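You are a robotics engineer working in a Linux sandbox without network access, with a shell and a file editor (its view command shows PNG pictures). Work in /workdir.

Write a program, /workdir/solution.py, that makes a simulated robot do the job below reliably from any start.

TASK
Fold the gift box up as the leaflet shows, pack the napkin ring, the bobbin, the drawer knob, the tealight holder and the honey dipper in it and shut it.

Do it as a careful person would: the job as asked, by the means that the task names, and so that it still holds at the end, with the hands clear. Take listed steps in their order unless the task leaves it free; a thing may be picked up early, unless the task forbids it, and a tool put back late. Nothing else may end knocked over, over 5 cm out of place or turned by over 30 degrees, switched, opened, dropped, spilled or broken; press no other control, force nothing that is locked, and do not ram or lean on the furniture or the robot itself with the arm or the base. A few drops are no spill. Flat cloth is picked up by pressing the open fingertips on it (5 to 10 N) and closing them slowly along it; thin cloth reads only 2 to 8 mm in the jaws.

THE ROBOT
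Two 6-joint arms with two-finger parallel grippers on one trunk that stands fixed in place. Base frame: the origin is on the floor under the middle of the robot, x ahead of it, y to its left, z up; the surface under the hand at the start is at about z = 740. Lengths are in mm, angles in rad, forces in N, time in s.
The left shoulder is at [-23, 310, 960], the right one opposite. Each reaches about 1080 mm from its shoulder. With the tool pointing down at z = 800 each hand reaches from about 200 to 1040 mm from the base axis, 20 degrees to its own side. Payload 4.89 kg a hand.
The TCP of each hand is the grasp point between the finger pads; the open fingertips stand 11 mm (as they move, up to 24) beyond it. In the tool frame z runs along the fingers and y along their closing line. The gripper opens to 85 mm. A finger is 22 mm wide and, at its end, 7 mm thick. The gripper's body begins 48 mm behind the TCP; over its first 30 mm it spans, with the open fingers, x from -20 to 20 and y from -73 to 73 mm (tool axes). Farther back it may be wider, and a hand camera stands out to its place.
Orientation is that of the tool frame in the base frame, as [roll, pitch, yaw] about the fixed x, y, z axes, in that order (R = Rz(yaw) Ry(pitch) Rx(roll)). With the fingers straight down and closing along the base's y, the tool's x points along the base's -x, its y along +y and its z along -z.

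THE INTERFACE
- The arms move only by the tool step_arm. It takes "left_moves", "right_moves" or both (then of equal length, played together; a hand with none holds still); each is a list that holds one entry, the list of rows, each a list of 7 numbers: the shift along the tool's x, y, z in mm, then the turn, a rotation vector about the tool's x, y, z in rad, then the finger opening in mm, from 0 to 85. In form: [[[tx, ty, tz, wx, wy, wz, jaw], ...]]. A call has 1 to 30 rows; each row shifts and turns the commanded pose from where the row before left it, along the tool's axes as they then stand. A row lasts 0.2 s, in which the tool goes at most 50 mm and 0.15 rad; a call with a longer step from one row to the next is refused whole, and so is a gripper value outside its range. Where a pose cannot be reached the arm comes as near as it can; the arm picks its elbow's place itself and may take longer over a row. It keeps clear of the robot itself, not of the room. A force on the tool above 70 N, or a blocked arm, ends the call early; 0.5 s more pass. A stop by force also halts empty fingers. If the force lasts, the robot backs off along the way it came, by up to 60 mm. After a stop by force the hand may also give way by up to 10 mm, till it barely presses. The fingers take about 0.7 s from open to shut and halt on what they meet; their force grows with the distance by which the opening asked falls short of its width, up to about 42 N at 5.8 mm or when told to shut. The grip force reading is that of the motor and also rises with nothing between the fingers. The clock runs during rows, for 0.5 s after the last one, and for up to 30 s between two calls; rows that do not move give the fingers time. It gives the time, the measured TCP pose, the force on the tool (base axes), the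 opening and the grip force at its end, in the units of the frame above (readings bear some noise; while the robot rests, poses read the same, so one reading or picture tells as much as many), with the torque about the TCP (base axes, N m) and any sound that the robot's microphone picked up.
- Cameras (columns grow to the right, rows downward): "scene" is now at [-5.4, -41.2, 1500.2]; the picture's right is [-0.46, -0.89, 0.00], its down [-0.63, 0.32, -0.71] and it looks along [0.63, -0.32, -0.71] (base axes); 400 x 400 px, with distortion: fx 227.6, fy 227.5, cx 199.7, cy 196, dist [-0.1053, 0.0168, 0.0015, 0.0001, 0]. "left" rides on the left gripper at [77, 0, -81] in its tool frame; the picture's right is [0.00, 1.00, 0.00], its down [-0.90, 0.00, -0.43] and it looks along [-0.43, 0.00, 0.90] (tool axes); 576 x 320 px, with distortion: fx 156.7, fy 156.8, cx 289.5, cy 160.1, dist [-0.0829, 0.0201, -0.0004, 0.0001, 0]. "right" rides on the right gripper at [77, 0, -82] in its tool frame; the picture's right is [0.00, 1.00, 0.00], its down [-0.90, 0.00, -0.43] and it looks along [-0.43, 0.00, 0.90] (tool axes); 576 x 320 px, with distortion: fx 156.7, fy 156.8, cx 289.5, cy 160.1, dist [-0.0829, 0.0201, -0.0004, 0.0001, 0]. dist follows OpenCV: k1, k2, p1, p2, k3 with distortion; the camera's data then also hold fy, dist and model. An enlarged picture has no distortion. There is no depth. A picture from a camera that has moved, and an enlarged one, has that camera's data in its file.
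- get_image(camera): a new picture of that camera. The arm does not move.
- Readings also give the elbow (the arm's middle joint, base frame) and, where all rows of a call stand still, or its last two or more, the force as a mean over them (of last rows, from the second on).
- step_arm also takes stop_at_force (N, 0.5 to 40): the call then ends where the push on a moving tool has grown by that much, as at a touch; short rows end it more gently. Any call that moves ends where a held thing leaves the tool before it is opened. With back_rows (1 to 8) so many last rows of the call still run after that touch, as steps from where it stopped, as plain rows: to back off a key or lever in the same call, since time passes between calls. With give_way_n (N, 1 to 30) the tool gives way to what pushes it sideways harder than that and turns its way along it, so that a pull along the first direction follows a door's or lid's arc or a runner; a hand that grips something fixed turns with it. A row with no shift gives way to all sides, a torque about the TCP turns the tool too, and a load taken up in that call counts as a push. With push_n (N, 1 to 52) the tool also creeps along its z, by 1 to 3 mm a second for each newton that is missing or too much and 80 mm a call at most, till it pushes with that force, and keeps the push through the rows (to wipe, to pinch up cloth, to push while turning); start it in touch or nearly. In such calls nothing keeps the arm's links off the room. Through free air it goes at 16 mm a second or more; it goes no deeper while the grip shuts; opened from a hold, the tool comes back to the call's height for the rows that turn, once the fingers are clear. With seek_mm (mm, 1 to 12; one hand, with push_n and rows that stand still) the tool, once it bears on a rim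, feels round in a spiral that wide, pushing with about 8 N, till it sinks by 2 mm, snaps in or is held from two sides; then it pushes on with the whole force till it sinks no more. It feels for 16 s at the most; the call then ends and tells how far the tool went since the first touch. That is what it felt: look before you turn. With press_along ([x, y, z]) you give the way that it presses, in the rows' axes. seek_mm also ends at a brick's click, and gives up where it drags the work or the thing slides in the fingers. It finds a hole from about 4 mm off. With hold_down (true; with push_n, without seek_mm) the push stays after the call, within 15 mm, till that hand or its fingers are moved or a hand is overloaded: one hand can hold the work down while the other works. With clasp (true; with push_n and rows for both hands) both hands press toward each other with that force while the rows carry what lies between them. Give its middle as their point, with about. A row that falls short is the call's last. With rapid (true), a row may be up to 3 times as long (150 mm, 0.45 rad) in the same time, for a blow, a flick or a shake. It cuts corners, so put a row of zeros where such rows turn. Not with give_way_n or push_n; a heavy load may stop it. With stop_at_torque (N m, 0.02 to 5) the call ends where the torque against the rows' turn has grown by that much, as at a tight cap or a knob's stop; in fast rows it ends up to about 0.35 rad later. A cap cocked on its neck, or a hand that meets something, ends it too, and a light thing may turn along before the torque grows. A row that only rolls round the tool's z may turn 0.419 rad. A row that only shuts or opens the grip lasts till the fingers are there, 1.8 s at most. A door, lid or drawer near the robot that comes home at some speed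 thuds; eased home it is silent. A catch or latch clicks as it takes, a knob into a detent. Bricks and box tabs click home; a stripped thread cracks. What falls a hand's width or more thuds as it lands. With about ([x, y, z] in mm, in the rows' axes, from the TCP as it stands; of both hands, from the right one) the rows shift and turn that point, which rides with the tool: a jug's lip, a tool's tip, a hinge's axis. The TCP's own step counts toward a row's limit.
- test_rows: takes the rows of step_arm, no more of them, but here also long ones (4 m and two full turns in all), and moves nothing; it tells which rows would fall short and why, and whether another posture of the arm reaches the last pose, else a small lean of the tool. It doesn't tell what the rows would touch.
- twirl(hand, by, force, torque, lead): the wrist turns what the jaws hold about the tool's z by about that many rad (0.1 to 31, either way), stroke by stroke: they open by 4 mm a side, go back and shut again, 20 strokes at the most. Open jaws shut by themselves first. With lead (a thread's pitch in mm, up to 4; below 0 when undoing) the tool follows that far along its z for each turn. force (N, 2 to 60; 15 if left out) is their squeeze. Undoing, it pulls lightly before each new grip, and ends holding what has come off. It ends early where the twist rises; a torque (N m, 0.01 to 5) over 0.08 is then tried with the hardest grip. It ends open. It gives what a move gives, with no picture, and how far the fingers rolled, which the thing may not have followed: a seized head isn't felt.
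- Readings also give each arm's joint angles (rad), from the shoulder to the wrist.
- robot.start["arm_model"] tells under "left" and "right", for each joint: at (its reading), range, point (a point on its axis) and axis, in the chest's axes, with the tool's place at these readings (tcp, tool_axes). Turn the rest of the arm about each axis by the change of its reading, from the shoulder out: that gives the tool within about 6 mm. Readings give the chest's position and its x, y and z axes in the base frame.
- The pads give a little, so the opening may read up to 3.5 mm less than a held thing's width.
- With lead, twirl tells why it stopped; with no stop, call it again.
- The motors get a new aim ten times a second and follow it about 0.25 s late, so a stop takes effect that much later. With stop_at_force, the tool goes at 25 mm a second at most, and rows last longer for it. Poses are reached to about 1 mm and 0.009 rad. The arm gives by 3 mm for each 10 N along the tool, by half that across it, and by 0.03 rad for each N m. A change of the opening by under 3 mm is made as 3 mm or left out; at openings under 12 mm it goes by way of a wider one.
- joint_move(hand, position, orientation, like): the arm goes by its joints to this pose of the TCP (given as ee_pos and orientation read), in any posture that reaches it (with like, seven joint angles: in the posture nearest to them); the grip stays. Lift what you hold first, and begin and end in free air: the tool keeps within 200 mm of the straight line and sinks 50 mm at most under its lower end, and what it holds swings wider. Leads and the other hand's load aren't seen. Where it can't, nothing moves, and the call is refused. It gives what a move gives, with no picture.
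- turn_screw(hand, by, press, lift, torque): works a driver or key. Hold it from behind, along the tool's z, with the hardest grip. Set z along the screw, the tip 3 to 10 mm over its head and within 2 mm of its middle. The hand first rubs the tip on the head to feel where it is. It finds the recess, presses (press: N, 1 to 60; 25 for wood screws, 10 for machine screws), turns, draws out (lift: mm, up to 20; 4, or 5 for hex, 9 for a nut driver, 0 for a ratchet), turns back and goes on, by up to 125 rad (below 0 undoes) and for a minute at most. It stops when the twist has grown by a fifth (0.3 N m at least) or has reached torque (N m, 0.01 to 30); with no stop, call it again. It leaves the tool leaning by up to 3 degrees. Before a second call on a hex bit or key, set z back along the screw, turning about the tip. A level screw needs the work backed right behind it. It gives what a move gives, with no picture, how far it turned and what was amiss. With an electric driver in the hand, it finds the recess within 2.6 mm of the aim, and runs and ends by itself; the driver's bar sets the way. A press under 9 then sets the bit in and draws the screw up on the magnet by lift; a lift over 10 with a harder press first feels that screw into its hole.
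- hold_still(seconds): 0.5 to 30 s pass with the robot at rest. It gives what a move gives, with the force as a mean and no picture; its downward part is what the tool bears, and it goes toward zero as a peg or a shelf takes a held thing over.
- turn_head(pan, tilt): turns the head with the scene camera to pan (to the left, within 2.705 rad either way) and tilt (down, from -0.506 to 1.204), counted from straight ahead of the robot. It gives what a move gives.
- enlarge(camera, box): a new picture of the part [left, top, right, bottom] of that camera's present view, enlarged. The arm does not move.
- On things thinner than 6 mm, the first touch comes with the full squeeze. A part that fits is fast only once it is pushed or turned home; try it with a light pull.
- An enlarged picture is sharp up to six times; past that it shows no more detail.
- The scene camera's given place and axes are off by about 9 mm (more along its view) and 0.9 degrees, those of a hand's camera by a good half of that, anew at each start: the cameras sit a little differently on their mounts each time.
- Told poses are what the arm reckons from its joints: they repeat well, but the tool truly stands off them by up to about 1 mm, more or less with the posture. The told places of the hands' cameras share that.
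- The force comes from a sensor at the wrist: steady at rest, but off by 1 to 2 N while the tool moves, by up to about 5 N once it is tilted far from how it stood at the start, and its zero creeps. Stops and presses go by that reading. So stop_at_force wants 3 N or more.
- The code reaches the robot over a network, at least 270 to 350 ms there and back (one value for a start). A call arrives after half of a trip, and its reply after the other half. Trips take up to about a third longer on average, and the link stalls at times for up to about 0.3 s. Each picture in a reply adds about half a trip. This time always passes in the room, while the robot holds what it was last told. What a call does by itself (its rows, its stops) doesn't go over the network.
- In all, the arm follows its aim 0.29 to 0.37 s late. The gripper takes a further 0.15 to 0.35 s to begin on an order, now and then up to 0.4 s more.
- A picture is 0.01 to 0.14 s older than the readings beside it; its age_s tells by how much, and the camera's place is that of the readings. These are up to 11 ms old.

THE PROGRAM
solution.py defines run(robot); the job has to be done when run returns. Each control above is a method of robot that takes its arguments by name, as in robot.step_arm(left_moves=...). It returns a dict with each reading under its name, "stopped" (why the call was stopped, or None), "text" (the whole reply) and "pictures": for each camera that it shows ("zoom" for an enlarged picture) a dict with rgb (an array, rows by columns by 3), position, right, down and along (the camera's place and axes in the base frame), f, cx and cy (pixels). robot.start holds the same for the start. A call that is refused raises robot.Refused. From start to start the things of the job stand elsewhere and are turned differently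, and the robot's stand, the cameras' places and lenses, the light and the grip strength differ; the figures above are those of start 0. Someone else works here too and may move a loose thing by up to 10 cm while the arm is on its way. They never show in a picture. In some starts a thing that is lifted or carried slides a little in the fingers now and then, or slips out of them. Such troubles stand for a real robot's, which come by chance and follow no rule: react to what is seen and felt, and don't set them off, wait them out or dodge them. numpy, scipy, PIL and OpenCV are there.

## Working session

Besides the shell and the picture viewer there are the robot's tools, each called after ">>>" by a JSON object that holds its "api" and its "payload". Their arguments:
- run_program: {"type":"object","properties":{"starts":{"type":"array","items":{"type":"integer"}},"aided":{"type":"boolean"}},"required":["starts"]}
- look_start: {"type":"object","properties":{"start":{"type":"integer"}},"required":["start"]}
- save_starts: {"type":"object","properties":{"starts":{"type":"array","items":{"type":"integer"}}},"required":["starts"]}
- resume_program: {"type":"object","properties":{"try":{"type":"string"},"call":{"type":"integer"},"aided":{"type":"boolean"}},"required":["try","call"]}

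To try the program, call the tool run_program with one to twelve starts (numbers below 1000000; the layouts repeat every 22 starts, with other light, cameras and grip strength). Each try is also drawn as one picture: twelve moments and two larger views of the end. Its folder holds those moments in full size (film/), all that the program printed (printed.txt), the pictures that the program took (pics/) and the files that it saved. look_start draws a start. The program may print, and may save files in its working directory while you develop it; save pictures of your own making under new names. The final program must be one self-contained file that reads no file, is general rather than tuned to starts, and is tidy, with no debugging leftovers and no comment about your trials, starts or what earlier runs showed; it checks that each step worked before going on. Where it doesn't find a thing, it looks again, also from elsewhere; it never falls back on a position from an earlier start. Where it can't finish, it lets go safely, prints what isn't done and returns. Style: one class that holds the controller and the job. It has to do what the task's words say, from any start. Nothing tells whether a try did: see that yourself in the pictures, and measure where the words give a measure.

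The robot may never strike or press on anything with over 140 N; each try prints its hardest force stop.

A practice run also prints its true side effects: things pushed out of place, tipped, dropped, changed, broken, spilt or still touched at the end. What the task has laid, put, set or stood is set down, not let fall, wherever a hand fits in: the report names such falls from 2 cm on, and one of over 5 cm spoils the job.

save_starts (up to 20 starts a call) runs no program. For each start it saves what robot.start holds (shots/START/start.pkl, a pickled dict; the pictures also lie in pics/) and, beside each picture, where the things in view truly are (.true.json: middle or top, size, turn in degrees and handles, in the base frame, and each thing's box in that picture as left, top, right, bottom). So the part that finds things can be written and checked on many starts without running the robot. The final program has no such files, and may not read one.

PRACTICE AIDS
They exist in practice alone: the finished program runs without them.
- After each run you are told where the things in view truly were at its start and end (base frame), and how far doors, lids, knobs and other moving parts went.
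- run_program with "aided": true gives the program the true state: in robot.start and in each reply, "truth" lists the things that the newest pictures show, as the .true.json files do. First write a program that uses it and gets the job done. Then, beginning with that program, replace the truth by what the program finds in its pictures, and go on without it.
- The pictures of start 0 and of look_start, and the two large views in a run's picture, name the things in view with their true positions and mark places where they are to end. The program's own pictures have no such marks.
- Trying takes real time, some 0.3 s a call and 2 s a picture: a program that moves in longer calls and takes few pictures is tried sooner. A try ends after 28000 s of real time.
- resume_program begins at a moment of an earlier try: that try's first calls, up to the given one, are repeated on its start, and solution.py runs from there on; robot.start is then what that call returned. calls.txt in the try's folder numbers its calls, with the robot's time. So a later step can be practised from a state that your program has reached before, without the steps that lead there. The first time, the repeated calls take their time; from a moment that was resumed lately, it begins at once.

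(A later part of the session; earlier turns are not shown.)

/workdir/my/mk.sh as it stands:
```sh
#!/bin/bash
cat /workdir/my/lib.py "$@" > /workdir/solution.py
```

```bash
cd /workdir; ls; ls src runs | head -120; cat src/mk.sh; cat src/a_head.py
```

```text
__pycache__
log.txt
my
pics
runs
shots
solution.py
src
start0
runs:
003_start5
004_start9
005_start9
006_start9
007_start9
008_start9
009_start9
010_start9
011_start9
012_start9
013_start15
014_start15
015_start9
016_start9
017_start15
018_start15
019_start15
020_start15
021_start15
022_start15
023_start15
024_start15
025_start15
026_start15
027_start15
028_start15
029_start15
030_start15
031_start15
032_start15
033_start15
034_start15
035_start15
036_start15
037_start15
038_start15
039_start15
040_start15
041_start15

src:
a_head.py
b_motion.py
c_fold.py
dev.py
mk.sh
mock.py
t1.py
t2.py
x1.py
x10.py
x2.py
x3.py
x4.py
x5.py
x6.py
x7.py
x8.py
x9.py
#!/bin/bash
cd /workdir/src; cat a_head.py b_motion.py $(ls c_*.py d_*.py e_*.py 2>/dev/null) dev.py "$@" > /workdir/solution.py; python3 -m py_compile /workdir/solution.py
"""Folds a mailer box from its flat blank, packs five wooden things in it and shuts it.

Lengths are in mm. The box's frame has its origin under the middle of the base, x toward the right
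side (away from the robot), y toward the lid and z up. A pose is (TCP, tool axes, opening).
"""
import functools
import itertools
import re

import cv2
import numpy as np
from scipy.optimize import least_squares
from scipy.spatial.transform import Rotation

HANDS = ("left", "right")
OTHER = {"left": "right", "right": "left"}
SIDE = {"left": -1, "right": 1}
X, Y, UP = np.eye(3)
JOINT_LOW = np.array([-2.967, -1.658, 0.035, -1.152, 0.3, -3.054])
JOINT_HIGH = np.array([2.967, 1.955, 2.862, 4.765, 2.85, 3.054])
TIP = 23.8      # from the TCP to the end of the shut fingers
CARD = 3.0


def mirrored(outline):
    return [(-x, y) for x, y in outline]


def symmetric(half):
    return half + mirrored(half)[::-1]


# The blank: for each panel its parent, a point of its crease, the way it lies from there, and its outline.
FRONT_EAR = [(99.5, -98), (99.5, -156.5), (133, -156.5), (145, -140), (145, -98)]
BACK_EAR = [(99.5, 98), (99.5, 152), (133, 152), (145, 136), (145, 98)]
WALL = [(96.5, -98), (145, -98), (145, 98), (96.5, 98)]
WING = [(92, 156), (108, 163), (122, 178), (130, 200), (130, 325), (92, 340)]
PANELS = {
    "base": (None, (0, 0), (0, 1), symmetric([(96.5, -101.7), (96.5, 101.7)])),
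    "right side": ("base", (96.5, 0), (1, 0), WALL),
    "left side": ("base", (-96.5, 0), (-1, 0), mirrored(WALL)),
    "right front ear": ("right side", (120, -98), (0, -1), FRONT_EAR),
    "left front ear": ("left side", (-120, -98), (0, -1), mirrored(FRONT_EAR)),
    "right back ear": ("right side", (120, 98), (0, 1), BACK_EAR),
    "left back ear": ("left side", (-120, 98), (0, 1), mirrored(BACK_EAR)),
    "front wall": ("base", (0, -101.7), (0, -1), symmetric([(96.5, -101.7), (96.5, -149.5)])),
    "wall top": ("front wall", (0, -149.5), (0, -1), symmetric([(93, -149.5), (93, -156.2)])),
    "inner wall": ("wall top", (0, -156.2), (0, -1), symmetric([(93, -156.2), (93, -203)])),
    "back wall": ("base", (0, 101.7), (0, 1), symmetric([(96.5, 101.7), (96.5, 149.6)])),
    "lid": ("back wall", (0, 149.6), (0, 1), symmetric([(92, 149.6), (92, 342.6)])),
    "right lid wing": ("lid", (92, 250), (1, 0), WING),
    "left lid wing": ("lid", (-92, 250), (-1, 0), mirrored(WING)),
    "lid flap": ("lid", (0, 342.6), (0, 1), symmetric([(90, 342.6), (78, 382)])),
}


class Trouble(Exception):
    """A step could not be done."""


def unit(v):
    v = np.asarray(v, float)
    return v / np.linalg.norm(v, axis=-1, keepdims=True)


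def sin(degrees):
    return np.sin(np.radians(degrees))


def cos(degrees):
    return np.cos(np.radians(degrees))


def turn(axis, degrees):
    return Rotation.from_rotvec(np.asarray(axis, float) * np.radians(degrees)).as_matrix()


def tool_axes(z, x=None, y=None):
    """Tool axes with the fingers along z, and x or y as near as can be to the one given."""
    z = unit(z)
    x = unit(np.cross(y, z)) if x is None else unit(x - z * (x @ z))
    return np.column_stack([x, np.cross(z, x), z])


def leaning(toward, tilt, spin=0):
    """Tool axes for a hand that leans toward a level direction; at spin 0 its camera is on top."""
    return tool_axes(-cos(tilt) * UP - sin(tilt) * toward, x=sin(tilt) * UP - cos(tilt) * toward) @ turn(UP, spin)


def tip_length(jaw):
    return np.interp(jaw, [0, 20, 40, 60, 72, 85], [TIP, 24.1, 22.7, 18.9, 15.5, 10.8])


def touching(point, axes, way=-UP):
    """The pose in which the shut fingers' foremost edge, seen along way, is at the point."""
    corner = axes @ (np.clip(5 * way @ axes, -1, 1) * [11, 7, 0] + [0, 0, TIP])
    return point - corner, axes, 0


def raised(pose, height):
    return (pose[0] + height * UP, *pose[1:])


def panel_frames(folds):
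    """For each panel the turn and shift that take it from the flat blank to its place in the box's frame."""
    frames = {None: (np.eye(3), np.zeros(3))}
    for name, (parent, crease, way, _) in PANELS.items():
        rotation, shift = frames[parent]
        own = turn([way[1], -way[0], 0], folds.get(name, 0))
        crease = np.array([*crease, CARD / 2])
        frames[name] = rotation @ own, shift + rotation @ (crease - own @ crease)
    return frames


def outline_of(name, frames, level=CARD / 2):
    rotation, shift = frames[name]
    return np.array([(x, y, level) for x, y in PANELS[name][3]]) @ rotation.T + shift


def shoulder(hand):
    return np.array([60.0, -420.0 * SIDE[hand], 960.0])


def joints_for(hand, poses):
    """Joint angles with the elbow up for each pose; NaN where it is out of reach."""
    side = SIDE[hand]
    place, axes = np.array([p[0] for p in poses]), np.array([p[1] for p in poses])
    along = axes[:, :, 2]
    wrist = place - 242 * along - shoulder(hand)
    with np.errstate(invalid="ignore"):
        pan = np.arctan2(wrist[:, 1], wrist[:, 0]) - np.arcsin(134 * side / np.hypot(wrist[:, 0], wrist[:, 1]))
        out = np.outer(np.cos(pan), X) + np.outer(np.sin(pan), Y)
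        across = np.cross(UP, out)
        link = unit(np.cross(along, across))
        far, high = ((wrist - 100 * link) * out).sum(1), (wrist - 100 * link)[:, 2]
        elbow = np.arccos((far ** 2 + high ** 2 - 425 ** 2 - 392 ** 2) / (2 * 425 * 392))
    lift = np.arctan2(far, high) - np.arctan2(392 * np.sin(elbow), 425 + 392 * np.cos(elbow))
    pitch = (lift + elbow + np.arctan2(link[:, 2], (link * out).sum(1)) + 1.3) % (2 * np.pi) - 1.3
    yaw = np.arccos(np.clip(side * (along * across).sum(1), -1, 1))
    roll = side * np.arctan2((link * axes[:, :, 1]).sum(1), -(link * axes[:, :, 0]).sum(1))
    return np.column_stack([side * pan, lift, elbow, pitch, yaw, roll])


RADII = np.array([60, 50, 55, 38, 40, 40, 40, 40, 27, 24, 19, 16, 16, 11, 11], float)
GRIPPER, FINGERS = 7, 13    # where these parts begin among an arm's capsules


def arm_shape(hand, q, jaw=0):
    """TCP, tool axes and the ends of the capsules that enclose the arm, for each row of joint angles."""
    side, q = SIDE[hand], np.atleast_2d(q)[:, :, None]
    out = np.cos(side * q[:, 0]) * X + np.sin(side * q[:, 0]) * Y
    across = side * np.cross(UP, out)
    upper, fore = (np.sin(a) * out + np.cos(a) * UP for a in (q[:, 1], q[:, 1] + q[:, 2]))
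    pitch = q[:, 3] - q[:, 1] - q[:, 2]
    link = np.cos(pitch) * out + np.sin(pitch) * UP
    z = np.cos(q[:, 4]) * across + np.sin(q[:, 4]) * (np.sin(pitch) * out - np.cos(pitch) * UP)
    x = side * np.cross(link, z) * np.sin(q[:, 5]) - link * np.cos(q[:, 5])
    y = np.cross(z, x)
    root = shoulder(hand) + 138 * across
    elbow = root - 131 * across + 425 * upper
    first = elbow + 392 * fore
    second = first + 127 * across
    wrist = second + 100 * link
    tcp = wrist + 242 * z
    half, tip = np.reshape(jaw, (-1, 1)) / 2, np.reshape(tip_length(jaw), (-1, 1))

    def at(a, b, c):
        return tcp + a * x + b * y + c * z
    ends = [(root - 100 * across, root + 20 * across), (root, root + 400 * upper),
            (elbow + 20 * across, elbow + 140 * across), (elbow, first), (first - 20 * across, second),
            (second - 10 * link, wrist + 10 * link), (wrist - 20 * z, wrist + 100 * z),
            (at(0, 0, -142), at(0, 0, -88)), (at(45, 0, -108), at(81, 0, -99)),
            (at(-38, -12, -106), at(-38, 12, -106)), (at(0, -47, -66), at(0, 47, -66))]
    ends += [(at(0, k * (half + 14), tip - 47), at(0, k * (48 + half / 4), -62)) for k in (-1, 1)]
    ends += [(at(0, k * (half + 1), tip - 10), at(0, k * (half + 6), tip - 40)) for k in (-1, 1)]
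    return tcp, np.stack([x, y, z], -1), np.array(ends).transpose(2, 0, 1, 3)


def gaps(ends, radii, others, other_radii):
    """Least gap between two sets of capsules, (..., n, 2, 3) and (..., m, 2, 3)."""
    a, b = ends[..., :, None, :, :], others[..., None, :, :, :]
    u, v, w = a[..., 1, :] - a[..., 0, :], b[..., 1, :] - b[..., 0, :], a[..., 0, :] - b[..., 0, :]
    uu, vv, uv, uw, vw = (np.einsum("...i,...i", p, q) for p, q in ((u, u), (v, v), (u, v), (u, w), (v, w)))
    s = np.clip((uv * vw - uw * vv) / (uu * vv - uv * uv + 1e-3), 0, 1)
    t = np.clip((uv * s + vw) / (vv + 1e-6), 0, 1)
    s = np.clip((uv * t - uw) / (uu + 1e-6), 0, 1)
    apart = np.linalg.norm(w + u * s[..., None] - v * t[..., None], axis=-1)
    return (apart - radii[:, None] - other_radii).min((-1, -2))
```

```bash
cd /workdir; cat src/b_motion.py
```

```text
class GiftBoxJob:
    """The controller of both arms, what it knows of the table, and the job."""

    def __init__(self, robot):
        self.robot = robot
        self.reading = robot.start
        self.aim = {hand: self.pose(hand) for hand in HANDS}
        self.holder = None
        self.table = 740.0
        self.origin, self.axes = np.zeros(3), np.eye(3)
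        self.folds = dict.fromkeys(PANELS, 0.0)
        self.edge = None
        self.things = []

    # ----- readings and moves -----

    def pose(self, hand):
        axes = Rotation.from_euler("xyz", self.reading[hand + "_orientation"]).as_matrix()
        return np.array(self.reading[hand + "_ee_pos"]), axes, float(np.clip(self.reading[hand + "_opening"], 0, 85))

    def force(self, hand):
        return np.array(self.reading[hand + "_wrist_force"])

    def resync(self, hand):
        self.aim[hand] = (*self.pose(hand)[:2], self.aim[hand][2])

    def call(self, control, **arguments):
        reply = getattr(self.robot, control)(**arguments)
        if "left_ee_pos" in reply:
            self.reading = reply
        return reply

    def at(self, x, y, z):
        return self.origin + self.axes @ [x, y, z]

    def play(self, paths, **options):
        """Sends one row for each pose of each hand's path; returns why the robot stopped, if it did."""
        length = max(map(len, paths.values()))
        paths = {hand: path + path[-1:] * (length - len(path)) for hand, path in paths.items()}
        if self.holder in paths:
            self.holder = None
        first = 0
        while first < length:
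            moves = {}
            for hand, path in paths.items():
                rows = []
                for pose in path[first:first + 30]:
                    place, axes, _ = self.aim[hand]
                    twist = Rotation.from_matrix(axes.T @ pose[1]).as_rotvec()
                    rows.append([float(v) for v in (*(pose[0] - place) @ axes, *twist, pose[2])])
                    self.aim[hand] = pose
                moves[hand + "_moves"] = [rows]
            reply = self.call("step_arm", **moves, **options)
            stop, short = reply["stopped"], re.search("out of reach|f[ae]ll short", reply["text"])
            if not stop and not short:
                first += 30
                continue
            for hand in paths:
                self.resync(hand)
            if short:
                raise Trouble("a hand could not reach its place")
            if "left the tool" not in stop or options.get("rapid"):
                return stop
            first += int(re.search(r"row (\d+)", stop)[1]) - 1
            for hand, path in paths.items():
                lead = self.path(self.aim[hand], [path[first]], 12)[:-1]
                if lead:
                    self.play({hand: lead})
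        return None

    def path(self, start, poses, step):
        """The poses with others between them, so that no row is longer than step."""
        path = []
        for pose in poses:
            twist = Rotation.from_matrix(start[1].T @ pose[1]).as_rotvec()
            rows = max(1, int(np.ceil(max(np.linalg.norm(pose[0] - start[0]) / step, np.linalg.norm(twist) / 0.14))))
            for k in np.arange(1, rows + 1) / rows:
                path.append((start[0] + k * (pose[0] - start[0]),
                             start[1] @ Rotation.from_rotvec(k * twist).as_matrix(), pose[2]))
            start = pose
        return path

    def stroke(self, hand, *legs, **options):
        """Moves a hand along legs, each the longest row and then the poses to go through."""
        path, start = [], self.aim[hand]
        for step, *poses in legs:
            path += self.path(start, poses, step)
            start = path[-1]
        return self.play({hand: path}, **options)

    # ----- keeping clear -----

    def obstacles(self, *states):
        """Capsules along the edges of the raised panels, as they are and in further states of the folds."""
        ends = [np.zeros((2, 3))]
        for state in ({}, *states):
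            frames = panel_frames({**self.folds, **state})
            for name in PANELS:
                corners = outline_of(name, frames)
                if corners[:, 2].max() > 8:
                    corners = corners @ self.axes.T + self.origin
                    ends += list(np.stack([corners, np.roll(corners, 1, 0)], 1))
                    if name == "lid":
                        ends += [corners[[0, 2]], corners[[1, 3]]]
        return np.unique(np.round(ends), axis=0)

    def room(self, q, ends, obstacles=None):
        """How far each posture stays from joint stops, the arm itself, its stand, the table and what is on it."""
        low = ends[..., 2] - RADII[:, None]
        stand = np.maximum(ends[..., 0] - RADII[:, None] - 160, low - 797)
        rooms = [400 * np.minimum(q - JOINT_LOW, JOINT_HIGH - q).min(1), 100 * q[:, 2] - 10,
                 stand[:, 3:].min((1, 2)), low[:, :FINGERS - 2].min((1, 2)) - self.table,
                 gaps(ends[:, 6:11], RADII[6:11], ends[:, [0, 1, 3]], RADII[[0, 1, 3]])]
        if self.edge is not None:
            depth = ends @ self.edge[0] - self.edge[1]
            rooms.append((360 + 0.3 * (ends[..., 2] - self.table) - depth - RADII[:, None])[:, 3:].min((1, 2)) + self.beside_leaflet)
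        if obstacles is not None:
            rooms.append(gaps(ends[:, GRIPPER:], RADII[GRIPPER:], obstacles, np.full(len(obstacles), 2.0)))
        return np.nan_to_num(np.min(rooms, 0), nan=-99)

    def course(self, hand, stops, jaw):
        """Joint angles and shapes, row by row, through joint-space stops, easing in and out of each leg."""
        rows = []
        for a, b in zip(stops, stops[1:]):
            tcp, axes, _ = arm_shape(hand, np.linspace(a, b, 9))
            twist = Rotation.from_matrix(axes[:-1].transpose(0, 2, 1) @ axes[1:]).magnitude().max()
            span = 8 * max(np.linalg.norm(np.diff(tcp, axis=0), axis=1).max() / 100, twist / 0.42)
            count = int(np.ceil(max(1.25 * span, np.sqrt(4 * span), 1)))
            speed = np.minimum(1, 5 * np.minimum(np.arange(count) + 0.5, np.arange(count)[::-1] + 0.5) / count)
            rows += list(a + np.outer(np.cumsum(speed) / speed.sum(), b - a))
        return np.array(rows)

    def is_free(self, courses, standing, jaws, obstacles):
        """Whether the hands can follow these courses at the same time while the rest stand as given."""
        length = max(map(len, courses.values()))
        shapes, least = {}, []
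        for hand in HANDS:
            q = np.vstack([standing[hand], *courses.get(hand, [])])
            q = np.column_stack([np.interp(np.arange(0, length + 0.1, 1 / 3), range(len(q)), c) for c in q.T])
            shapes[hand] = arm_shape(hand, q, jaws[hand])[2]
            if hand in courses:
                tips = shapes[hand][:, FINGERS:, 0, 2].min(1) - self.table - 45
                least.append(np.minimum(self.room(q, shapes[hand], obstacles), tips))
        least.append(gaps(shapes["left"], RADII, shapes["right"], RADII))
        return all(room.min() >= min(14, room[0] - 2, room[-1] - 2) for room in least)

    def route(self, hand, standing, goal, jaws, obstacles):
        """A free course for one hand, straight or by way of one other posture."""
        start = standing[hand]
        middle = (start + goal) / 2
        ways = [[start, goal]]
        for back, pan, blend in itertools.product((0.2, 0.45, 0.8), (0, -0.3, -0.7, 0.3), (middle, start, goal)):
            ways.append([start, np.r_[(middle + [pan, -back, 0.3 * back, -0.7 * back, 0, 0])[:5], blend[5]], goal])
        for way in ways:
            course = self.course(hand, way, jaws[hand])
            if self.is_free({hand: course}, standing, jaws, obstacles):
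                return course
        return None

    def resting(self, hand):
        """A pose high on the hand's own side, out of the other hand's way and of the head's sight."""
        return np.array([400, -560.0 * SIDE[hand], 1060]), tool_axes(-UP, y=Y), self.aim[hand][2]

    def travel(self, goals):
        """Takes hands through free air to their goal poses, together where they can."""
        if self.holder in goals:
            self.let_go()
        obstacles = self.obstacles()
        jaws = {hand: max(self.aim[hand][2], goals.get(hand, self.aim[hand])[2]) for hand in HANDS}
        start = {hand: joints_for(hand, [self.pose(hand)])[0] for hand in HANDS}
        ends = {hand: joints_for(hand, [pose])[0] for hand, pose in goals.items()}
        if any(np.isnan(q).any() for q in ends.values()):
            raise Trouble("a place is out of reach")
        stages = [{hand: self.course(hand, [start[hand], q], jaws[hand]) for hand, q in ends.items()}]
        if not self.is_free(stages[0], start, jaws, obstacles):
            orders = [[(hand, ends[hand]) for hand in order] for order in itertools.permutations(ends)]
            for hand in HANDS:
                if hand != self.holder and OTHER[hand] in ends:
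                    aside = (hand, joints_for(hand, [self.resting(hand)])[0])
                    orders.append([aside, (OTHER[hand], ends[OTHER[hand]]), (hand, ends.get(hand, aside[1]))])
            for order in orders:
                standing, stages = dict(start), []
                for hand, q in order:
                    course = self.route(hand, standing, q, jaws, obstacles)
                    if course is None:
                        break
                    stages.append({hand: course})
                    standing[hand] = q
                else:
                    break
            else:
                raise Trouble("there is no free way for the arms")
        for stage in stages:
            paths = {}
            for hand, course in stage.items():
                tcp, axes, _ = arm_shape(hand, np.vstack([course, course[-1]]))
                paths[hand] = [(*pose, goals.get(hand, self.aim[hand])[2]) for pose in zip(tcp, axes)]
            stop = self.play(paths, rapid=True)
            if stop:
                raise Trouble("a move was stopped: " + stop)
            for hand in stage:
                if np.linalg.norm(self.pose(hand)[0] - self.aim[hand][0]) > 2:
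                    self.resync(hand)

    # ----- one hand holds, the other works -----

    def hover(self, pose, height=75):
        """The pose lifted until the fingertips are that high over the table."""
        tip = pose[0][2] + tip_length(pose[2]) * pose[1][2, 2] - (11 * abs(pose[1][2, 0]) + (7 + pose[2] / 2) * abs(pose[1][2, 1]))
        return raised(pose, max(0, self.table + height - tip))

    def let_go(self):
        hand = self.holder
        if hand:
            self.resync(hand)
            self.stroke(hand, (30, raised(self.hover(self.aim[hand]), 10)))
            self.resync(hand)

    def press(self, hand, force):
        place, axes, jaw = self.aim[hand]
        self.play({hand: [self.aim[hand]] * 3}, push_n=force, hold_down=True, press_along=[float(v) for v in -UP @ axes])
        self.resync(hand)
        self.holder = hand
        if self.force(hand)[2] < 0.5 * force - 4:
            raise Trouble("the holding hand found nothing to press on")

    def holds(self, spots, headings=range(0, 360, 20), tilts=(25, 35, 45)):
        return [touching(self.at(*spot), leaning(self.axes @ [cos(heading), sin(heading), 0], tilt, spin))
                for spot, heading, tilt, spin in itertools.product(spots, headings, tilts, (0, 35, -35, 90, -90, 180))]

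    def plan(self, ways, holds, sweeps=(), hands=HANDS):
        """Chooses a way to work (a list of poses), the hand for it, and a pose in which the other holds."""
        best, obstacles = (0, None), self.obstacles(*sweeps)
        for hand in hands:
            other = OTHER[hand]
            now = {h: joints_for(h, [self.pose(h)])[0] for h in HANDS}
            works = []
            for index, way in enumerate(ways):
                q = joints_for(hand, way)
                shape = arm_shape(hand, q, [pose[2] for pose in way])[2]
                room = self.room(q, shape).min() - 100 * (np.ptp(q[:, 5]) > 2)
                if room > 0:
                    works.append((index, shape, room, np.abs(q[0] - now[hand]).max()))
            if not works:
                continue
            options = list(holds)
            if self.holder == other and min(np.linalg.norm(self.spot - self.contact(p)) for p in holds) < 12:
                options.append(self.pose(other)[:2] + (0,))
            q, q_above = joints_for(other, options), joints_for(other, [self.hover(p, 85) for p in options])
            shape, above = arm_shape(other, q)[2], arm_shape(other, q_above)[2]
            room = np.minimum(self.room(q, shape), self.room(q_above, above))
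            keep = np.flatnonzero(room > 0)
            if not len(keep):
                continue
            room = np.minimum(room[keep], self.room(q[keep], shape[keep], obstacles) + 8)
            effort = np.where(keep < len(holds), 3 + np.abs(q[keep] - now[other]).max(1), 0)
            for index, work, work_room, work_effort in works:
                apart = gaps(shape[keep, None], RADII, work[None], RADII).min(1) - 6
                apart = np.minimum(apart, gaps(above[keep], RADII, work[:1], RADII) - 6)
                least = np.minimum(np.minimum(room, apart), work_room)
                score = np.where(least > 0, np.minimum(least, 24) + 20 - effort - work_effort, 0)
                if score.max() > best[0]:
                    k = keep[score.argmax()]
                    best = (score.max(), (hand, index, options[k] if k < len(holds) else None))
                    self.note = least[score.argmax()]
        if best[1] is None:
            raise Trouble("the two hands find no room to work together")
        return best[1]

    @staticmethod
    def contact(pose):
        """Where shut fingers in this pose touch a level face."""
        return 2 * pose[0] - touching(pose[0], pose[1])[0]

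    def set_up(self, ways, spots, force, sweeps=(), **limits):
        """Puts one hand down on the box and the other at the first pose of a way; returns that hand and way."""
        hand, index, hold = self.plan(ways, self.holds(spots, **limits), sweeps)
        other, goals = OTHER[hand], {hand: ways[index][0]}
        if hold:
            goals[other] = self.hover(hold, 85)
        self.travel(goals)
        if hold:
            self.stroke(other, (40, raised(hold, 14)), (10, raised(hold, 2)))
            self.spot = self.contact(hold)
        if hold or self.force(other)[2] < force - 8:
            self.press(other, force)
        return hand, index
```

```bash
cd /workdir; cat src/c_fold.py; cat src/dev.py; cat src/x8.py; cat src/x10.py; cat src/x2.py
```

```text
    # ----- folding -----

    def crease(self, name, along=0.0):
        """A point of a panel's crease, the way the panel lies when unfolded and the way it folds to."""
        parent, point, way, _ = PANELS[name]
        rotation, shift = panel_frames(self.folds)[parent]
        point = np.array([point[0] + along * abs(way[1]), point[1] + along * abs(way[0]), CARD / 2])
        return self.at(*(rotation @ point + shift)), self.axes @ rotation @ [*way, 0], self.axes @ rotation @ UP

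    @staticmethod
    def pushing(crease, radius, angles, axes, gap=0.0):
        """Poses in which shut fingers bear on a panel's outer face as it stands at these angles."""
        point, out, up = crease
        normals = [cos(a) * up - sin(a) * out for a in angles]
        return [touching(point + radius * (cos(a) * out + sin(a) * up) - (CARD / 2 + gap) * normal, axes, normal)
                for a, normal in zip(angles, normals)]

    @staticmethod
    def beside(crease, axes, far, high):
        """The pose of upright shut fingers whose inner lower edge is so far out from a crease and so high."""
        return crease[0] + crease[1] * (far + 11) + UP * (high + TIP), axes, 0

    def prise(self, hand, crease, width, axes, push):
        """Lifts a flat panel by friction on its edge, so that it stays a little way up; returns its crease as felt."""
        point, out, _ = crease
        at = functools.partial(self.beside, crease, axes)
        self.stroke(hand, (40, at(width + 7, 12)), (8, at(width + 7, 3)))
        if not self.stroke(hand, (1.5, at(width + 7, -8)), stop_at_force=3):
            raise Trouble("the fingers did not find the table")
        floor = self.pose(hand)[0][2] - TIP - point[2] - 1.2
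        self.S('floor %.1f' % floor)
        for attempt in range(4):
            short = push / 3
            self.stroke(hand, (10, at(width + 6, floor)), (4, at(width - short, floor)))
            self.S('push0')
            short += np.clip((push - self.force(hand) @ out) / 1.7, -5, 8)
            self.stroke(hand, (3, at(width - short, floor)))
            self.S('push')
            error = (self.pose(hand)[0] - crease[0]) @ out - 9 - width
            crease, short = (crease[0] + error * out, out, UP), short + error
            at = functools.partial(self.beside, crease, axes)
            self.stroke(hand, (20, *[at((width - short) * cos(a), floor + (width - 0.7 * short) * sin(a))
                                     for a in (4, 10, 17, 25, 34, 45)]))
            self.S('t45')
            lifted = self.force(hand) @ out > 0.25 * push
            self.stroke(hand, (12, at(0.75 * width, 0.6 * width), at(width + 4, 0.3 * width), at(width + 4, 1)))
            self.S('rest')
            if lifted:
                return crease
        raise Trouble("a panel could not be lifted off the table")

    def fold_flat_panel(self, name, width, radius, top, spots, dwell, push=23, along=0.0):
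        """Raises a panel that lies on the table and folds it over to the angle top."""
        crease = self.crease(name, along)
        turns = [tool_axes(-UP, x=k * crease[1]) for k in (1, -1)]
        ways = [[self.beside(crease, axes, width + 7, 75), self.beside(crease, axes, width + 7, 0),
                 *self.pushing(crease, radius, (90, top), axes)] for axes in turns]
        hand, index = self.set_up(ways, spots, min(50, 1.8 * push), [{name: 90}, {name: 140}])
        axes = turns[index]
        crease = self.prise(hand, crease, width, axes, push)
        at = functools.partial(self.beside, crease, axes)
        self.stroke(hand, (6, *[at(width * cos(a) - 5, width * (sin(a) - 0.3)) for a in (19, 28, 37, 46, 55)]),
                    (8, at(0.3 * width, 0.85 * radius), *self.pushing(crease, radius, [*range(90, top, 11), top], axes)))
        self.finish_fold(hand, name, crease, radius, top, axes, dwell)
        return hand

    def finish_fold(self, hand, name, crease, radius, top, axes, dwell):
        self.S('top')
        if dwell:
            self.call("hold_still", seconds=dwell)
            self.S('dwelt')
        back = self.pushing(crease, radius, range(top - 20, 70, -20), axes)
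        self.stroke(hand, (16, *back), (30, self.hover(back[-1], 90)))
        self.S('back')
        self.folds.update(self.true)

    def fold_overhanging_panel(self, name, width, radius, top, spots, dwell, along=0.0):
        """Folds a panel that stands out over the table's edge, from below."""
        crease = point, out, _ = self.crease(name, along)
        turns = [leaning(out, 35, spin) for spin in (180, 0, 90, -90)]
        starts = [touching(point + out * (width + 16) - 14 * UP, axes, UP - out) for axes in turns]
        ways = [[self.hover(start), *self.pushing(crease, radius, (60, top - 15), axes)] for start, axes in zip(starts, turns)]
        hand, index = self.set_up(ways, spots, 25, [{name: 90}, {name: 140}])
        axes, start = turns[index], starts[index]
        self.stroke(hand, (35, start), (10, (start[0] - 24 * out, axes, 0)),
                    (8, *self.pushing(crease, radius, [*range(0, top, 11), top], axes)))
        self.finish_fold(hand, name, crease, radius, top, axes, dwell)
        return hand

    def fold_ear(self, name, top, spots, dwell):
        point, out, inward = self.crease(name)
        crease = np.r_[point[:2], self.table + 20], out, unit(inward * [1, 1, 0])
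        first = int(min(self.folds[name], 0)) - 18
        turns = [tool_axes(-UP, x=k * out) for k in (1, -1)]
        ways = [[self.hover(way[0]), *way] for axes in turns for way in [self.pushing(crease, 38, (first, 90, top), axes)]]
        hand, index = self.set_up(ways, spots, 20, [{name: 90}, {name: 140}])
        self.stroke(hand, (30, ways[index][1]), (14, *self.pushing(crease, 38, [*range(first, top, 18), top], turns[index])))
        self.finish_fold(hand, name, crease, 38, top, turns[index], dwell)
        return hand

    def raise_front_wall(self, spots, push=21):
        """Lifts the front wall by the inner wall's edge, stands it up and bends its top over."""
        point, out, _ = self.crease("front wall")
        turns = [tool_axes(-UP, x=k * out) for k in (1, -1)]
        ways = [[self.beside((point, out), axes, *place) for place in ((108, 75), (108, 0), (0, 85), (-40, 35))] for axes in turns]
        hand, index = self.set_up(ways, spots, min(50, 1.9 * push))
        axes = turns[index]
        point = self.prise(hand, (point + 50 * out, out, UP), 51, axes, push)[0] - 50 * out
        at = functools.partial(self.beside, (point, out), axes)
        by_edge = [at(95 * cos(a), 95 * sin(a) - np.interp(a, [5, 30, 60], [9, 10, 14])) for a in (5, 8, 11, *range(15, 56, 5))]
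        by_face = [at(radius * cos(a), radius * sin(a)) for a, radius in ((58, 85), (68, 86), (78, 87), (88, 88), (98, 88))]
        self.stroke(hand, (8, *by_edge), (10, *by_face)); self.S('up')
        for a, radius in ((35, 44), (50, 43), (65, 42), (85, 41)):
            self.stroke(hand, (6, at(-radius * sin(a), 47.8 + radius * cos(a)))); self.S('psi%d' % a)
        for a, radius in ((95, 20), (110, 21), (125, 22), (140, 23)):
            self.stroke(hand, (6, at(-22 - radius * sin(a), 47.8 + radius * cos(a)))); self.S('psi%d' % a)
        self.call("hold_still", seconds=5); self.S('dwelt')
        self.stroke(hand, (14, at(-42, 50), at(-20, 70), at(10, 90), at(30, 115))); self.S('off')
        self.folds.update(self.true)
        return hand

    def roll_inner_wall(self, spots):
        """Takes the front wall between the fingers and rolls the inner wall down till its tabs click."""
        point, out, _ = self.crease("front wall")

        def astride(way, far, high, lean, jaw):
            across, along = UP * sin(lean) - out * cos(lean), -out * sin(lean) - UP * cos(lean)
            return point + out * far + UP * high + across * jaw / 2 - along * tip_length(jaw), tool_axes(along, y=way * across), jaw

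        def rolled(way, angle):
            lean = np.interp(angle, [70, 170], [40, 0])
            radius = np.interp(angle, [70, 170], [36, 40])
            far = 1 + 6.7 + radius * sin(angle) - 1.5 * cos(angle)
            return astride(way, 1, 48.5 + radius * cos(angle) + 1.5 * sin(angle) - far * np.tan(np.radians(lean)), lean, far / cos(lean))
        ways = [[astride(way, 80, 80, 40, 85), astride(way, 34, 23, 40, 85), rolled(way, 70), rolled(way, 170)] for way in (1, -1)]
        hand, index = self.set_up(ways, spots, 35)
        way = (1, -1)[index]
        self.stroke(hand, (20, astride(way, 48, 30, 40, 85)), (8, *[astride(way, *p, 40, 85) for p in ((34, 23), (24, 26), (12, 33), (1, 38))])); self.S('wall')
        self.stroke(hand, (4, astride(way, 1, 42, 40, 72), astride(way, 1, 42, 40, 60), astride(way, 1, 40, 40, 55), rolled(way, 70))); self.S('on')
        for A in ([78, 86, 95, 105], [115, 125, 135], [145, 155], [162], [170]):
            self.stroke(hand, (4, *[rolled(way, a) for a in A])); self.S('roll%d' % A[-1])
        place, axes, _ = astride(way, 1.5, 7, 0, 9.7)
        self.stroke(hand, (4, *[(place, axes, 0)] * 4)); self.S('squeeze')
        self.stroke(hand, (1, (place + 4 * out, axes, 0))); self.S('out')
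        self.stroke(hand, (1, (place, axes, 0))); self.S('in')
        self.stroke(hand, (2, (place - 5 * UP, axes, 0))); self.S('down')
        self.stroke(hand, (4, *[(place, axes, 30)] * 4)); self.S('open')
        self.stroke(hand, (30, (place + 80 * UP, axes, 30))); self.S('off')
        self.folds.update(self.true)
        return hand

    def choose(self, ways, hands=HANDS):
        """The hand and the way of working alone that leave the most room for the least travel."""
        best = (0, None)
        for hand, (index, way) in itertools.product(hands, enumerate(ways)):
            q = joints_for(hand, way)
            room = self.room(q, arm_shape(hand, q, [pose[2] for pose in way])[2]).min() - 100 * (np.abs(np.diff(q[:, 5])).max() > 2)
            effort = np.abs(q[0] - joints_for(hand, [self.pose(hand)])[0]).max()
            if room > 0 and min(room, 30) + 20 - effort > best[0]:
                best = (min(room, 30) + 20 - effort, (hand, index))
        if best[1] is None:
            raise Trouble("neither hand can work there")
        return best[1]

    def slide_blank(self, origin, heading, force=11):
        """Presses the open fingertips on the base and slides the blank to that place and heading."""
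        twist = (heading - np.degrees(np.arctan2(self.axes[1, 0], self.axes[0, 0])) + 180) % 360 - 180
        ways = []
        for spin in range(0, 360, 45):
            way = []
            for k in np.linspace(0, 1, 6):
                axes = turn(UP, k * twist) @ self.axes
                spot = self.origin + k * (origin - self.origin) + axes @ [0, 30, CARD]
                way.append((spot + tip_length(80) * UP, leaning(axes @ [cos(spin), sin(spin), 0], 0), 80))
            ways.append([self.hover(way[0]), *way])
        hand, index = self.choose(ways)
        way = ways[index]
        self.travel({hand: way[0], OTHER[hand]: self.resting(OTHER[hand])})
        self.stroke(hand, (30, raised(way[1], 12)), (8, raised(way[1], 2)))
        self.play({hand: [self.aim[hand]] * 3}, push_n=force); self.S('pressed')
        self.stroke(hand, (8, *[raised(pose, 2) for pose in way[2:]]), push_n=force); self.S('slid')
        self.resync(hand)
        self.stroke(hand, (30, self.hover(self.aim[hand], 90)))
import builtins, pickle, time
np.set_printoptions(precision=1,suppress=True,linewidth=220)
_LOG=open('log.txt','w')
def log(*a): builtins.print(*a,file=_LOG,flush=True)
SHORT={n:''.join(w[0] for w in n.split()).upper() if ' ' in n else n for n in PANELS}
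SHORT.update({'lid flap':'flap','right lid wing':'RW','left lid wing':'LW'})
class Dev(GiftBoxJob):
    beside_leaflet=0; ncall=0
    def __init__(s,robot):
        s.truth={}; s.true={}; s.t0=time.process_time(); super().__init__(robot); s.take(robot.start)
    def take(s,r):
        for t in r.get('truth') or []:
            s.truth[t['name']]=t
            if 'now' in t: s.true[t['name'][9:]]=t['now']
    def call(s,control,**a):
        r=super().call(control,**a); s.take(r); s.ncall+=1
        ex=[l[:300] for l in r['text'].split('\n') if l and not l.startswith(('left_','right_','chest','head','time_s','left joints','right joints'))]
        if ex and control=='step_arm' and 'the force on the tool changed' not in ex[0]: log('   !',r.get('time_s'),*ex)
        return r
    def S(s,tag):
        o=['%-8s'%tag,'#%d'%s.ncall,s.reading['time_s']]
        for h in HANDS:
            if h==s.holder: o+=['hold%.0f'%s.force(h)[2]]
            elif s.pose(h)[0][2]<1000: o+=[h[0].upper(),(s.pose(h)[0]-s.origin)@s.axes,'F',s.force(h)@s.axes,'j%.0f/%.0f'%(s.reading[h+'_opening'],s.reading[h+'_finger_force'])]
        t=s.truth.get('gift box')
        if t: o+=['box',((t['centre']-s.origin)@s.axes)[:2],t['yaw'],t['tilt'],' '.join('%s=%.0f'%(SHORT[k],v) for k,v in s.true.items() if abs(v)>1)]
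        if 'wall top' in s.true and s.true['wall top']>1:
            Q,k=panel_frames(s.true)['inner wall']; o+=['tab',(Q@[0,-205,1.5]+k-[0,-101.7,0])[1:]]
        log(*o)
    def truepose(s,r):
        T={t['name']:t for t in r['truth']}; g=T.get('gift box') or s.truth['gift box']
        F=panel_frames(s.true); P=[(0,0)]; Q=[g['centre'][:2]]
        PIV={'left side':(-96.5,0),'right side':(96.5,0),'back wall':(0,101.7),'front wall':(0,-101.7),'lid':(0,149.6),'lid flap':(0,342.6),'left lid wing':(-92,246.5),'right lid wing':(92,246.5),'wall top':(0,-149.5),'inner wall':(0,-156.2)}
        for n,p in PIV.items():
            if 'gift box '+n in T: R,t=F[n]; P.append((R@[*p,1.5]+t)[:2]); Q.append(T['gift box '+n]['pivot'][:2])
        P=np.array(P,float);Q=np.array(Q,float); a=g['yaw']
        if len(P)>=3:
            p=P-P.mean(0);q=Q-Q.mean(0); a=np.degrees(np.arctan2((p[:,0]*q[:,1]-p[:,1]*q[:,0]).sum(),(p*q).sum()))
        B=turn(UP,a); return np.r_[Q.mean(0)-B[:2,:2]@P.mean(0),740],B
    def fix(s,cam='scene'):
        r=s.call('get_image',camera=cam); s.cam=r['pictures'][cam]
        s.origin,s.axes=s.truepose(r); s.folds.update(s.true)
    def shot(s,P,half=40):
        if not hasattr(s,'scene'): s.scene=s.call('get_image',camera='scene')['pictures']['scene']
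        c=s.scene; d=P-c['position']; x,y=d@c['right']/(d@c['along']),d@c['down']/(d@c['along']); g=1-.1*(x*x+y*y)
        u,v=c['cx']+c['f']*x*g,c['cy']+c['f']*y*g
        s.call('enlarge',camera='scene',box=[int(k) for k in np.clip([u-half,v-half,u+half,v+half],0,400)])
    def plan(s,*a,**k):
        t=time.process_time(); r=super().plan(*a,**k)
        d='keep'
        if r[2]:
            z=r[2][1][:,2]@s.axes; d='spot %s az %.0f tilt %.0f'%((s.contact(r[2])-s.origin)@s.axes,np.degrees(np.arctan2(-z[1],-z[0]))%360,np.degrees(np.arccos(-z[2])))
        log('plan',r[0],r[1],d,'room %.0f'%s.note,'cpu %.2f'%(time.process_time()-t)); return r
    def travel(s,goals):
        t=s.reading['time_s']; super().travel(goals); log('   travel',*goals,'%.1fs'%(s.reading['time_s']-t),*[s.pose(h)[0]-goals[h][0] for h in goals])
def run(robot):
    s=Dev(robot); s.edge=(X,410.); s.fix()
    base=[(x,y,3) for x in (-20,0,20) for y in (-80,-40,40,80)]
    s.fold_flat_panel('right side',48.5,38,176,base,25); s.fix()
    s.fold_overhanging_panel('left side',48.5,38,175,base,25); s.fix()
    back=[(x,y,3) for x in (-20,0,20) for y in (20,50,80)]
    s.fold_ear('right front ear',172,back,2); s.fold_ear('left front ear',172,back,2); s.fix()
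    s.raise_front_wall(back)
    s.roll_inner_wall(back)
def run(robot):
    s=Dev(robot); s.edge=(X,410.); s.fix(); h='right'; s.holder='left'
    for k in HANDS: s.aim[k]=(*s.aim[k][:2],0)
    s.S('start'); name='right front ear'
    point,out,inward=s.crease(name); crease=np.r_[point[:2],760],out,unit(inward*[1,1,0]); axes=s.aim[h][1]
    s.stroke(h,(30,*s.pushing(crease,38,[-63],axes))); s.S('down')
    for a in (-40,-20,-8,0,6,12,20):
        s.stroke(h,(8,*s.pushing(crease,38,[a],axes))); s.S('a%d'%a); log(s.true[name],s.true['right side'])
        if np.linalg.norm(s.force(h))>8: break
    s.shot(s.at(96,-125,10),15)
def run(robot):
    s=Dev(robot); h='right'
    s.origin,s.axes=np.array([521.,-107.5,740]),turn(UP,-1.05); s.edge=(X,410.)
    s.folds.update({'right side':88,'left side':88,'right front ear':90,'left front ear':90,'right back ear':-40,'left back ear':-40,'front wall':90,'wall top':60,'inner wall':120})
    s.aim[h]=(*s.aim[h][:2],7); s.aim['left']=(*s.aim['left'][:2],0); s.holder='left'; s.spot=s.at(0,80,3)
    _,_,hold=s.plan([[s.aim[h]]],s.holds([(70,-95,58),(-70,-95,58),(82,-95,58)],headings=(0,20,40,140,160,180)),hands=[h])
    s.travel({'left':s.hover(hold,100)}); s.stroke('left',(15,raised(hold,2)))
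    p,R,_=s.aim[h]
    s.stroke(h,(10,(p,R,18),(p,R,18),(p,R,11.5),(p,R,11.5),(p,R,11.5))); s.S('light'); log(s.reading['right_finger_force'])
    for f in (25,40,52):
        s.press('left',f); s.S('press%d'%f)
    for k in range(8):
        if s.force('left')[2]>63: break
        s.stroke('left',(1,raised(s.aim['left'],-1.5),raised(s.aim['left'],-1.5))); s.S('more')
    s.stroke(h,(10,(p,R,0),(p,R,0),(p,R,0))); s.S('hard')
    s.stroke(h,(2,(p-12*UP,R,0))); s.S('pull')
    s.aim[h]=(p-12*UP,R,0)
    s.shot(s.at(0,-100,20),25)
    s.stroke('left',(20,raised(s.aim['left'],60))); s.resync('left'); s.S('leftoff')
    p,R,_=s.aim[h]
    s.stroke(h,(10,(p,R,30),(p,R,30),(p,R,30))); s.S('open')
    if s.true['inner wall']+s.true['wall top']<172: return
    s.stroke(h,(30,(p+UP*80,R,30))); s.S('off')
    s.travel({h:s.resting(h)}); s.fix(); s.shot(s.at(0,-100,20),25); s.S('parked')
    if s.true['front wall']<80: return
    base=[(0,0,3),(0,-20,3),(-30,0,3),(30,0,3)]
    s.fold_ear('right back ear',165,base); s.fold_ear('left back ear',165,base)
    s.fix('left')
    s.fold_flat_panel('right lid wing',38,29,185,[(-30,250,3),(-50,250,3),(-10,250,3)],push=28)
    s.fix('left')
    s.fold_flat_panel('lid flap',39.4,29,185,[(0,240,3),(0,210,3),(-20,220,3)],push=28)
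    s.fix('left')
    s.fold_overhanging_panel('left lid wing',38,29,185,[(20,250,3),(0,230,3),(20,280,3)])
    s.let_go(); s.travel({h:s.resting(h) for h in HANDS}); s.fix(); s.shot(s.at(0,120,20),70); s.S('end')
```

```bash
cd /workdir; ls my start0/pics runs/041_start15 runs/041_start15/* runs/003_start5/pics| head -150; cat my/show.sh; cat my/z.py
```

```text
runs/041_start15/calls.txt
runs/041_start15/film.png
runs/041_start15/log.txt
runs/041_start15/printed.txt
runs/041_start15/solution.py

my:
S.pkl
a.png
b.png
coll.py
e1.py
e10.py
e11.py
e12.py
e13.py
e14.py
e2.py
e3.py
e4.py
e5.py
e6.py
e7.py
e8.py
e9.py
fitc.py
geom.py
hand0.png
hand1.png
hand2.png
hand3.png
j.py
lib.py
log.txt
map0.png
map1.png
maps.py
mk.sh
mont.py
scene0.png
scene1.png
sh.sh
sheet.py
show.sh
t.py
z.py

runs/003_start5/pics:
000_left.json
000_left.png
000_right.json
000_right.png
000_scene.json
000_scene.png
001_zoom.json
001_zoom.png
002_zoom.json
002_zoom.png
003_zoom.json
003_zoom.png
004_zoom.json
004_zoom.png
005_zoom.json
005_zoom.png
006_zoom.json
006_zoom.png

runs/041_start15:
calls.txt
film
film.png
log.txt
pics
printed.txt
solution.py

runs/041_start15/film:
00_139s.png
01_139s.png
02_142s.png
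03_142s.png
04_142s.png
05_150s.png
06_150s.png
07_153s.png
08_153s.png
09_153s.png
10_154s.png
11_154s.png

runs/041_start15/pics:
064_scene.json
064_scene.png
074_scene.json
074_scene.png
075_zoom.json
075_zoom.png

start0/pics:
000_left.json
000_left.png
000_right.json
000_right.png
000_scene.json
000_scene.png
#!/bin/bash
d=$(ls -d /workdir/runs/* | tail -1); cat $d/log.txt | cut -c1-${2:-260} | tail -${1:-70}; tail -5 $d/printed.txt
import sys,glob,cv2,numpy as np
# z.py pattern cols width [run]
run=sorted(glob.glob('/workdir/runs/*'))[-1] if len(sys.argv)<5 else glob.glob('/workdir/runs/'+sys.argv[4]+'*')[0]
f=sorted(glob.glob(run+'/pics/*'+sys.argv[1]+'.png')); n=int(sys.argv[2]); W=int(sys.argv[3]); l=[]
for x in f:
    im=cv2.imread(x); k=W/im.shape[1]; im=cv2.resize(im,None,fx=k,fy=k,interpolation=cv2.INTER_CUBIC if k>1 else cv2.INTER_AREA)[:, :W]
    cv2.putText(im,x.split('/')[-1][:-4],(4,16),0,.5,(0,0,255),1); l.append(im)
rows=[]
for i in range(0,len(l),n):
    r=l[i:i+n]; H=max(x.shape[0] for x in r); o=np.zeros((H,W*n,3),'u1')
    for k,x in enumerate(r): o[:x.shape[0],k*W:k*W+x.shape[1]]=x
    rows.append(o)
cv2.imwrite('/workdir/my/a.png',np.vstack(rows)); print(run,len(f))
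```

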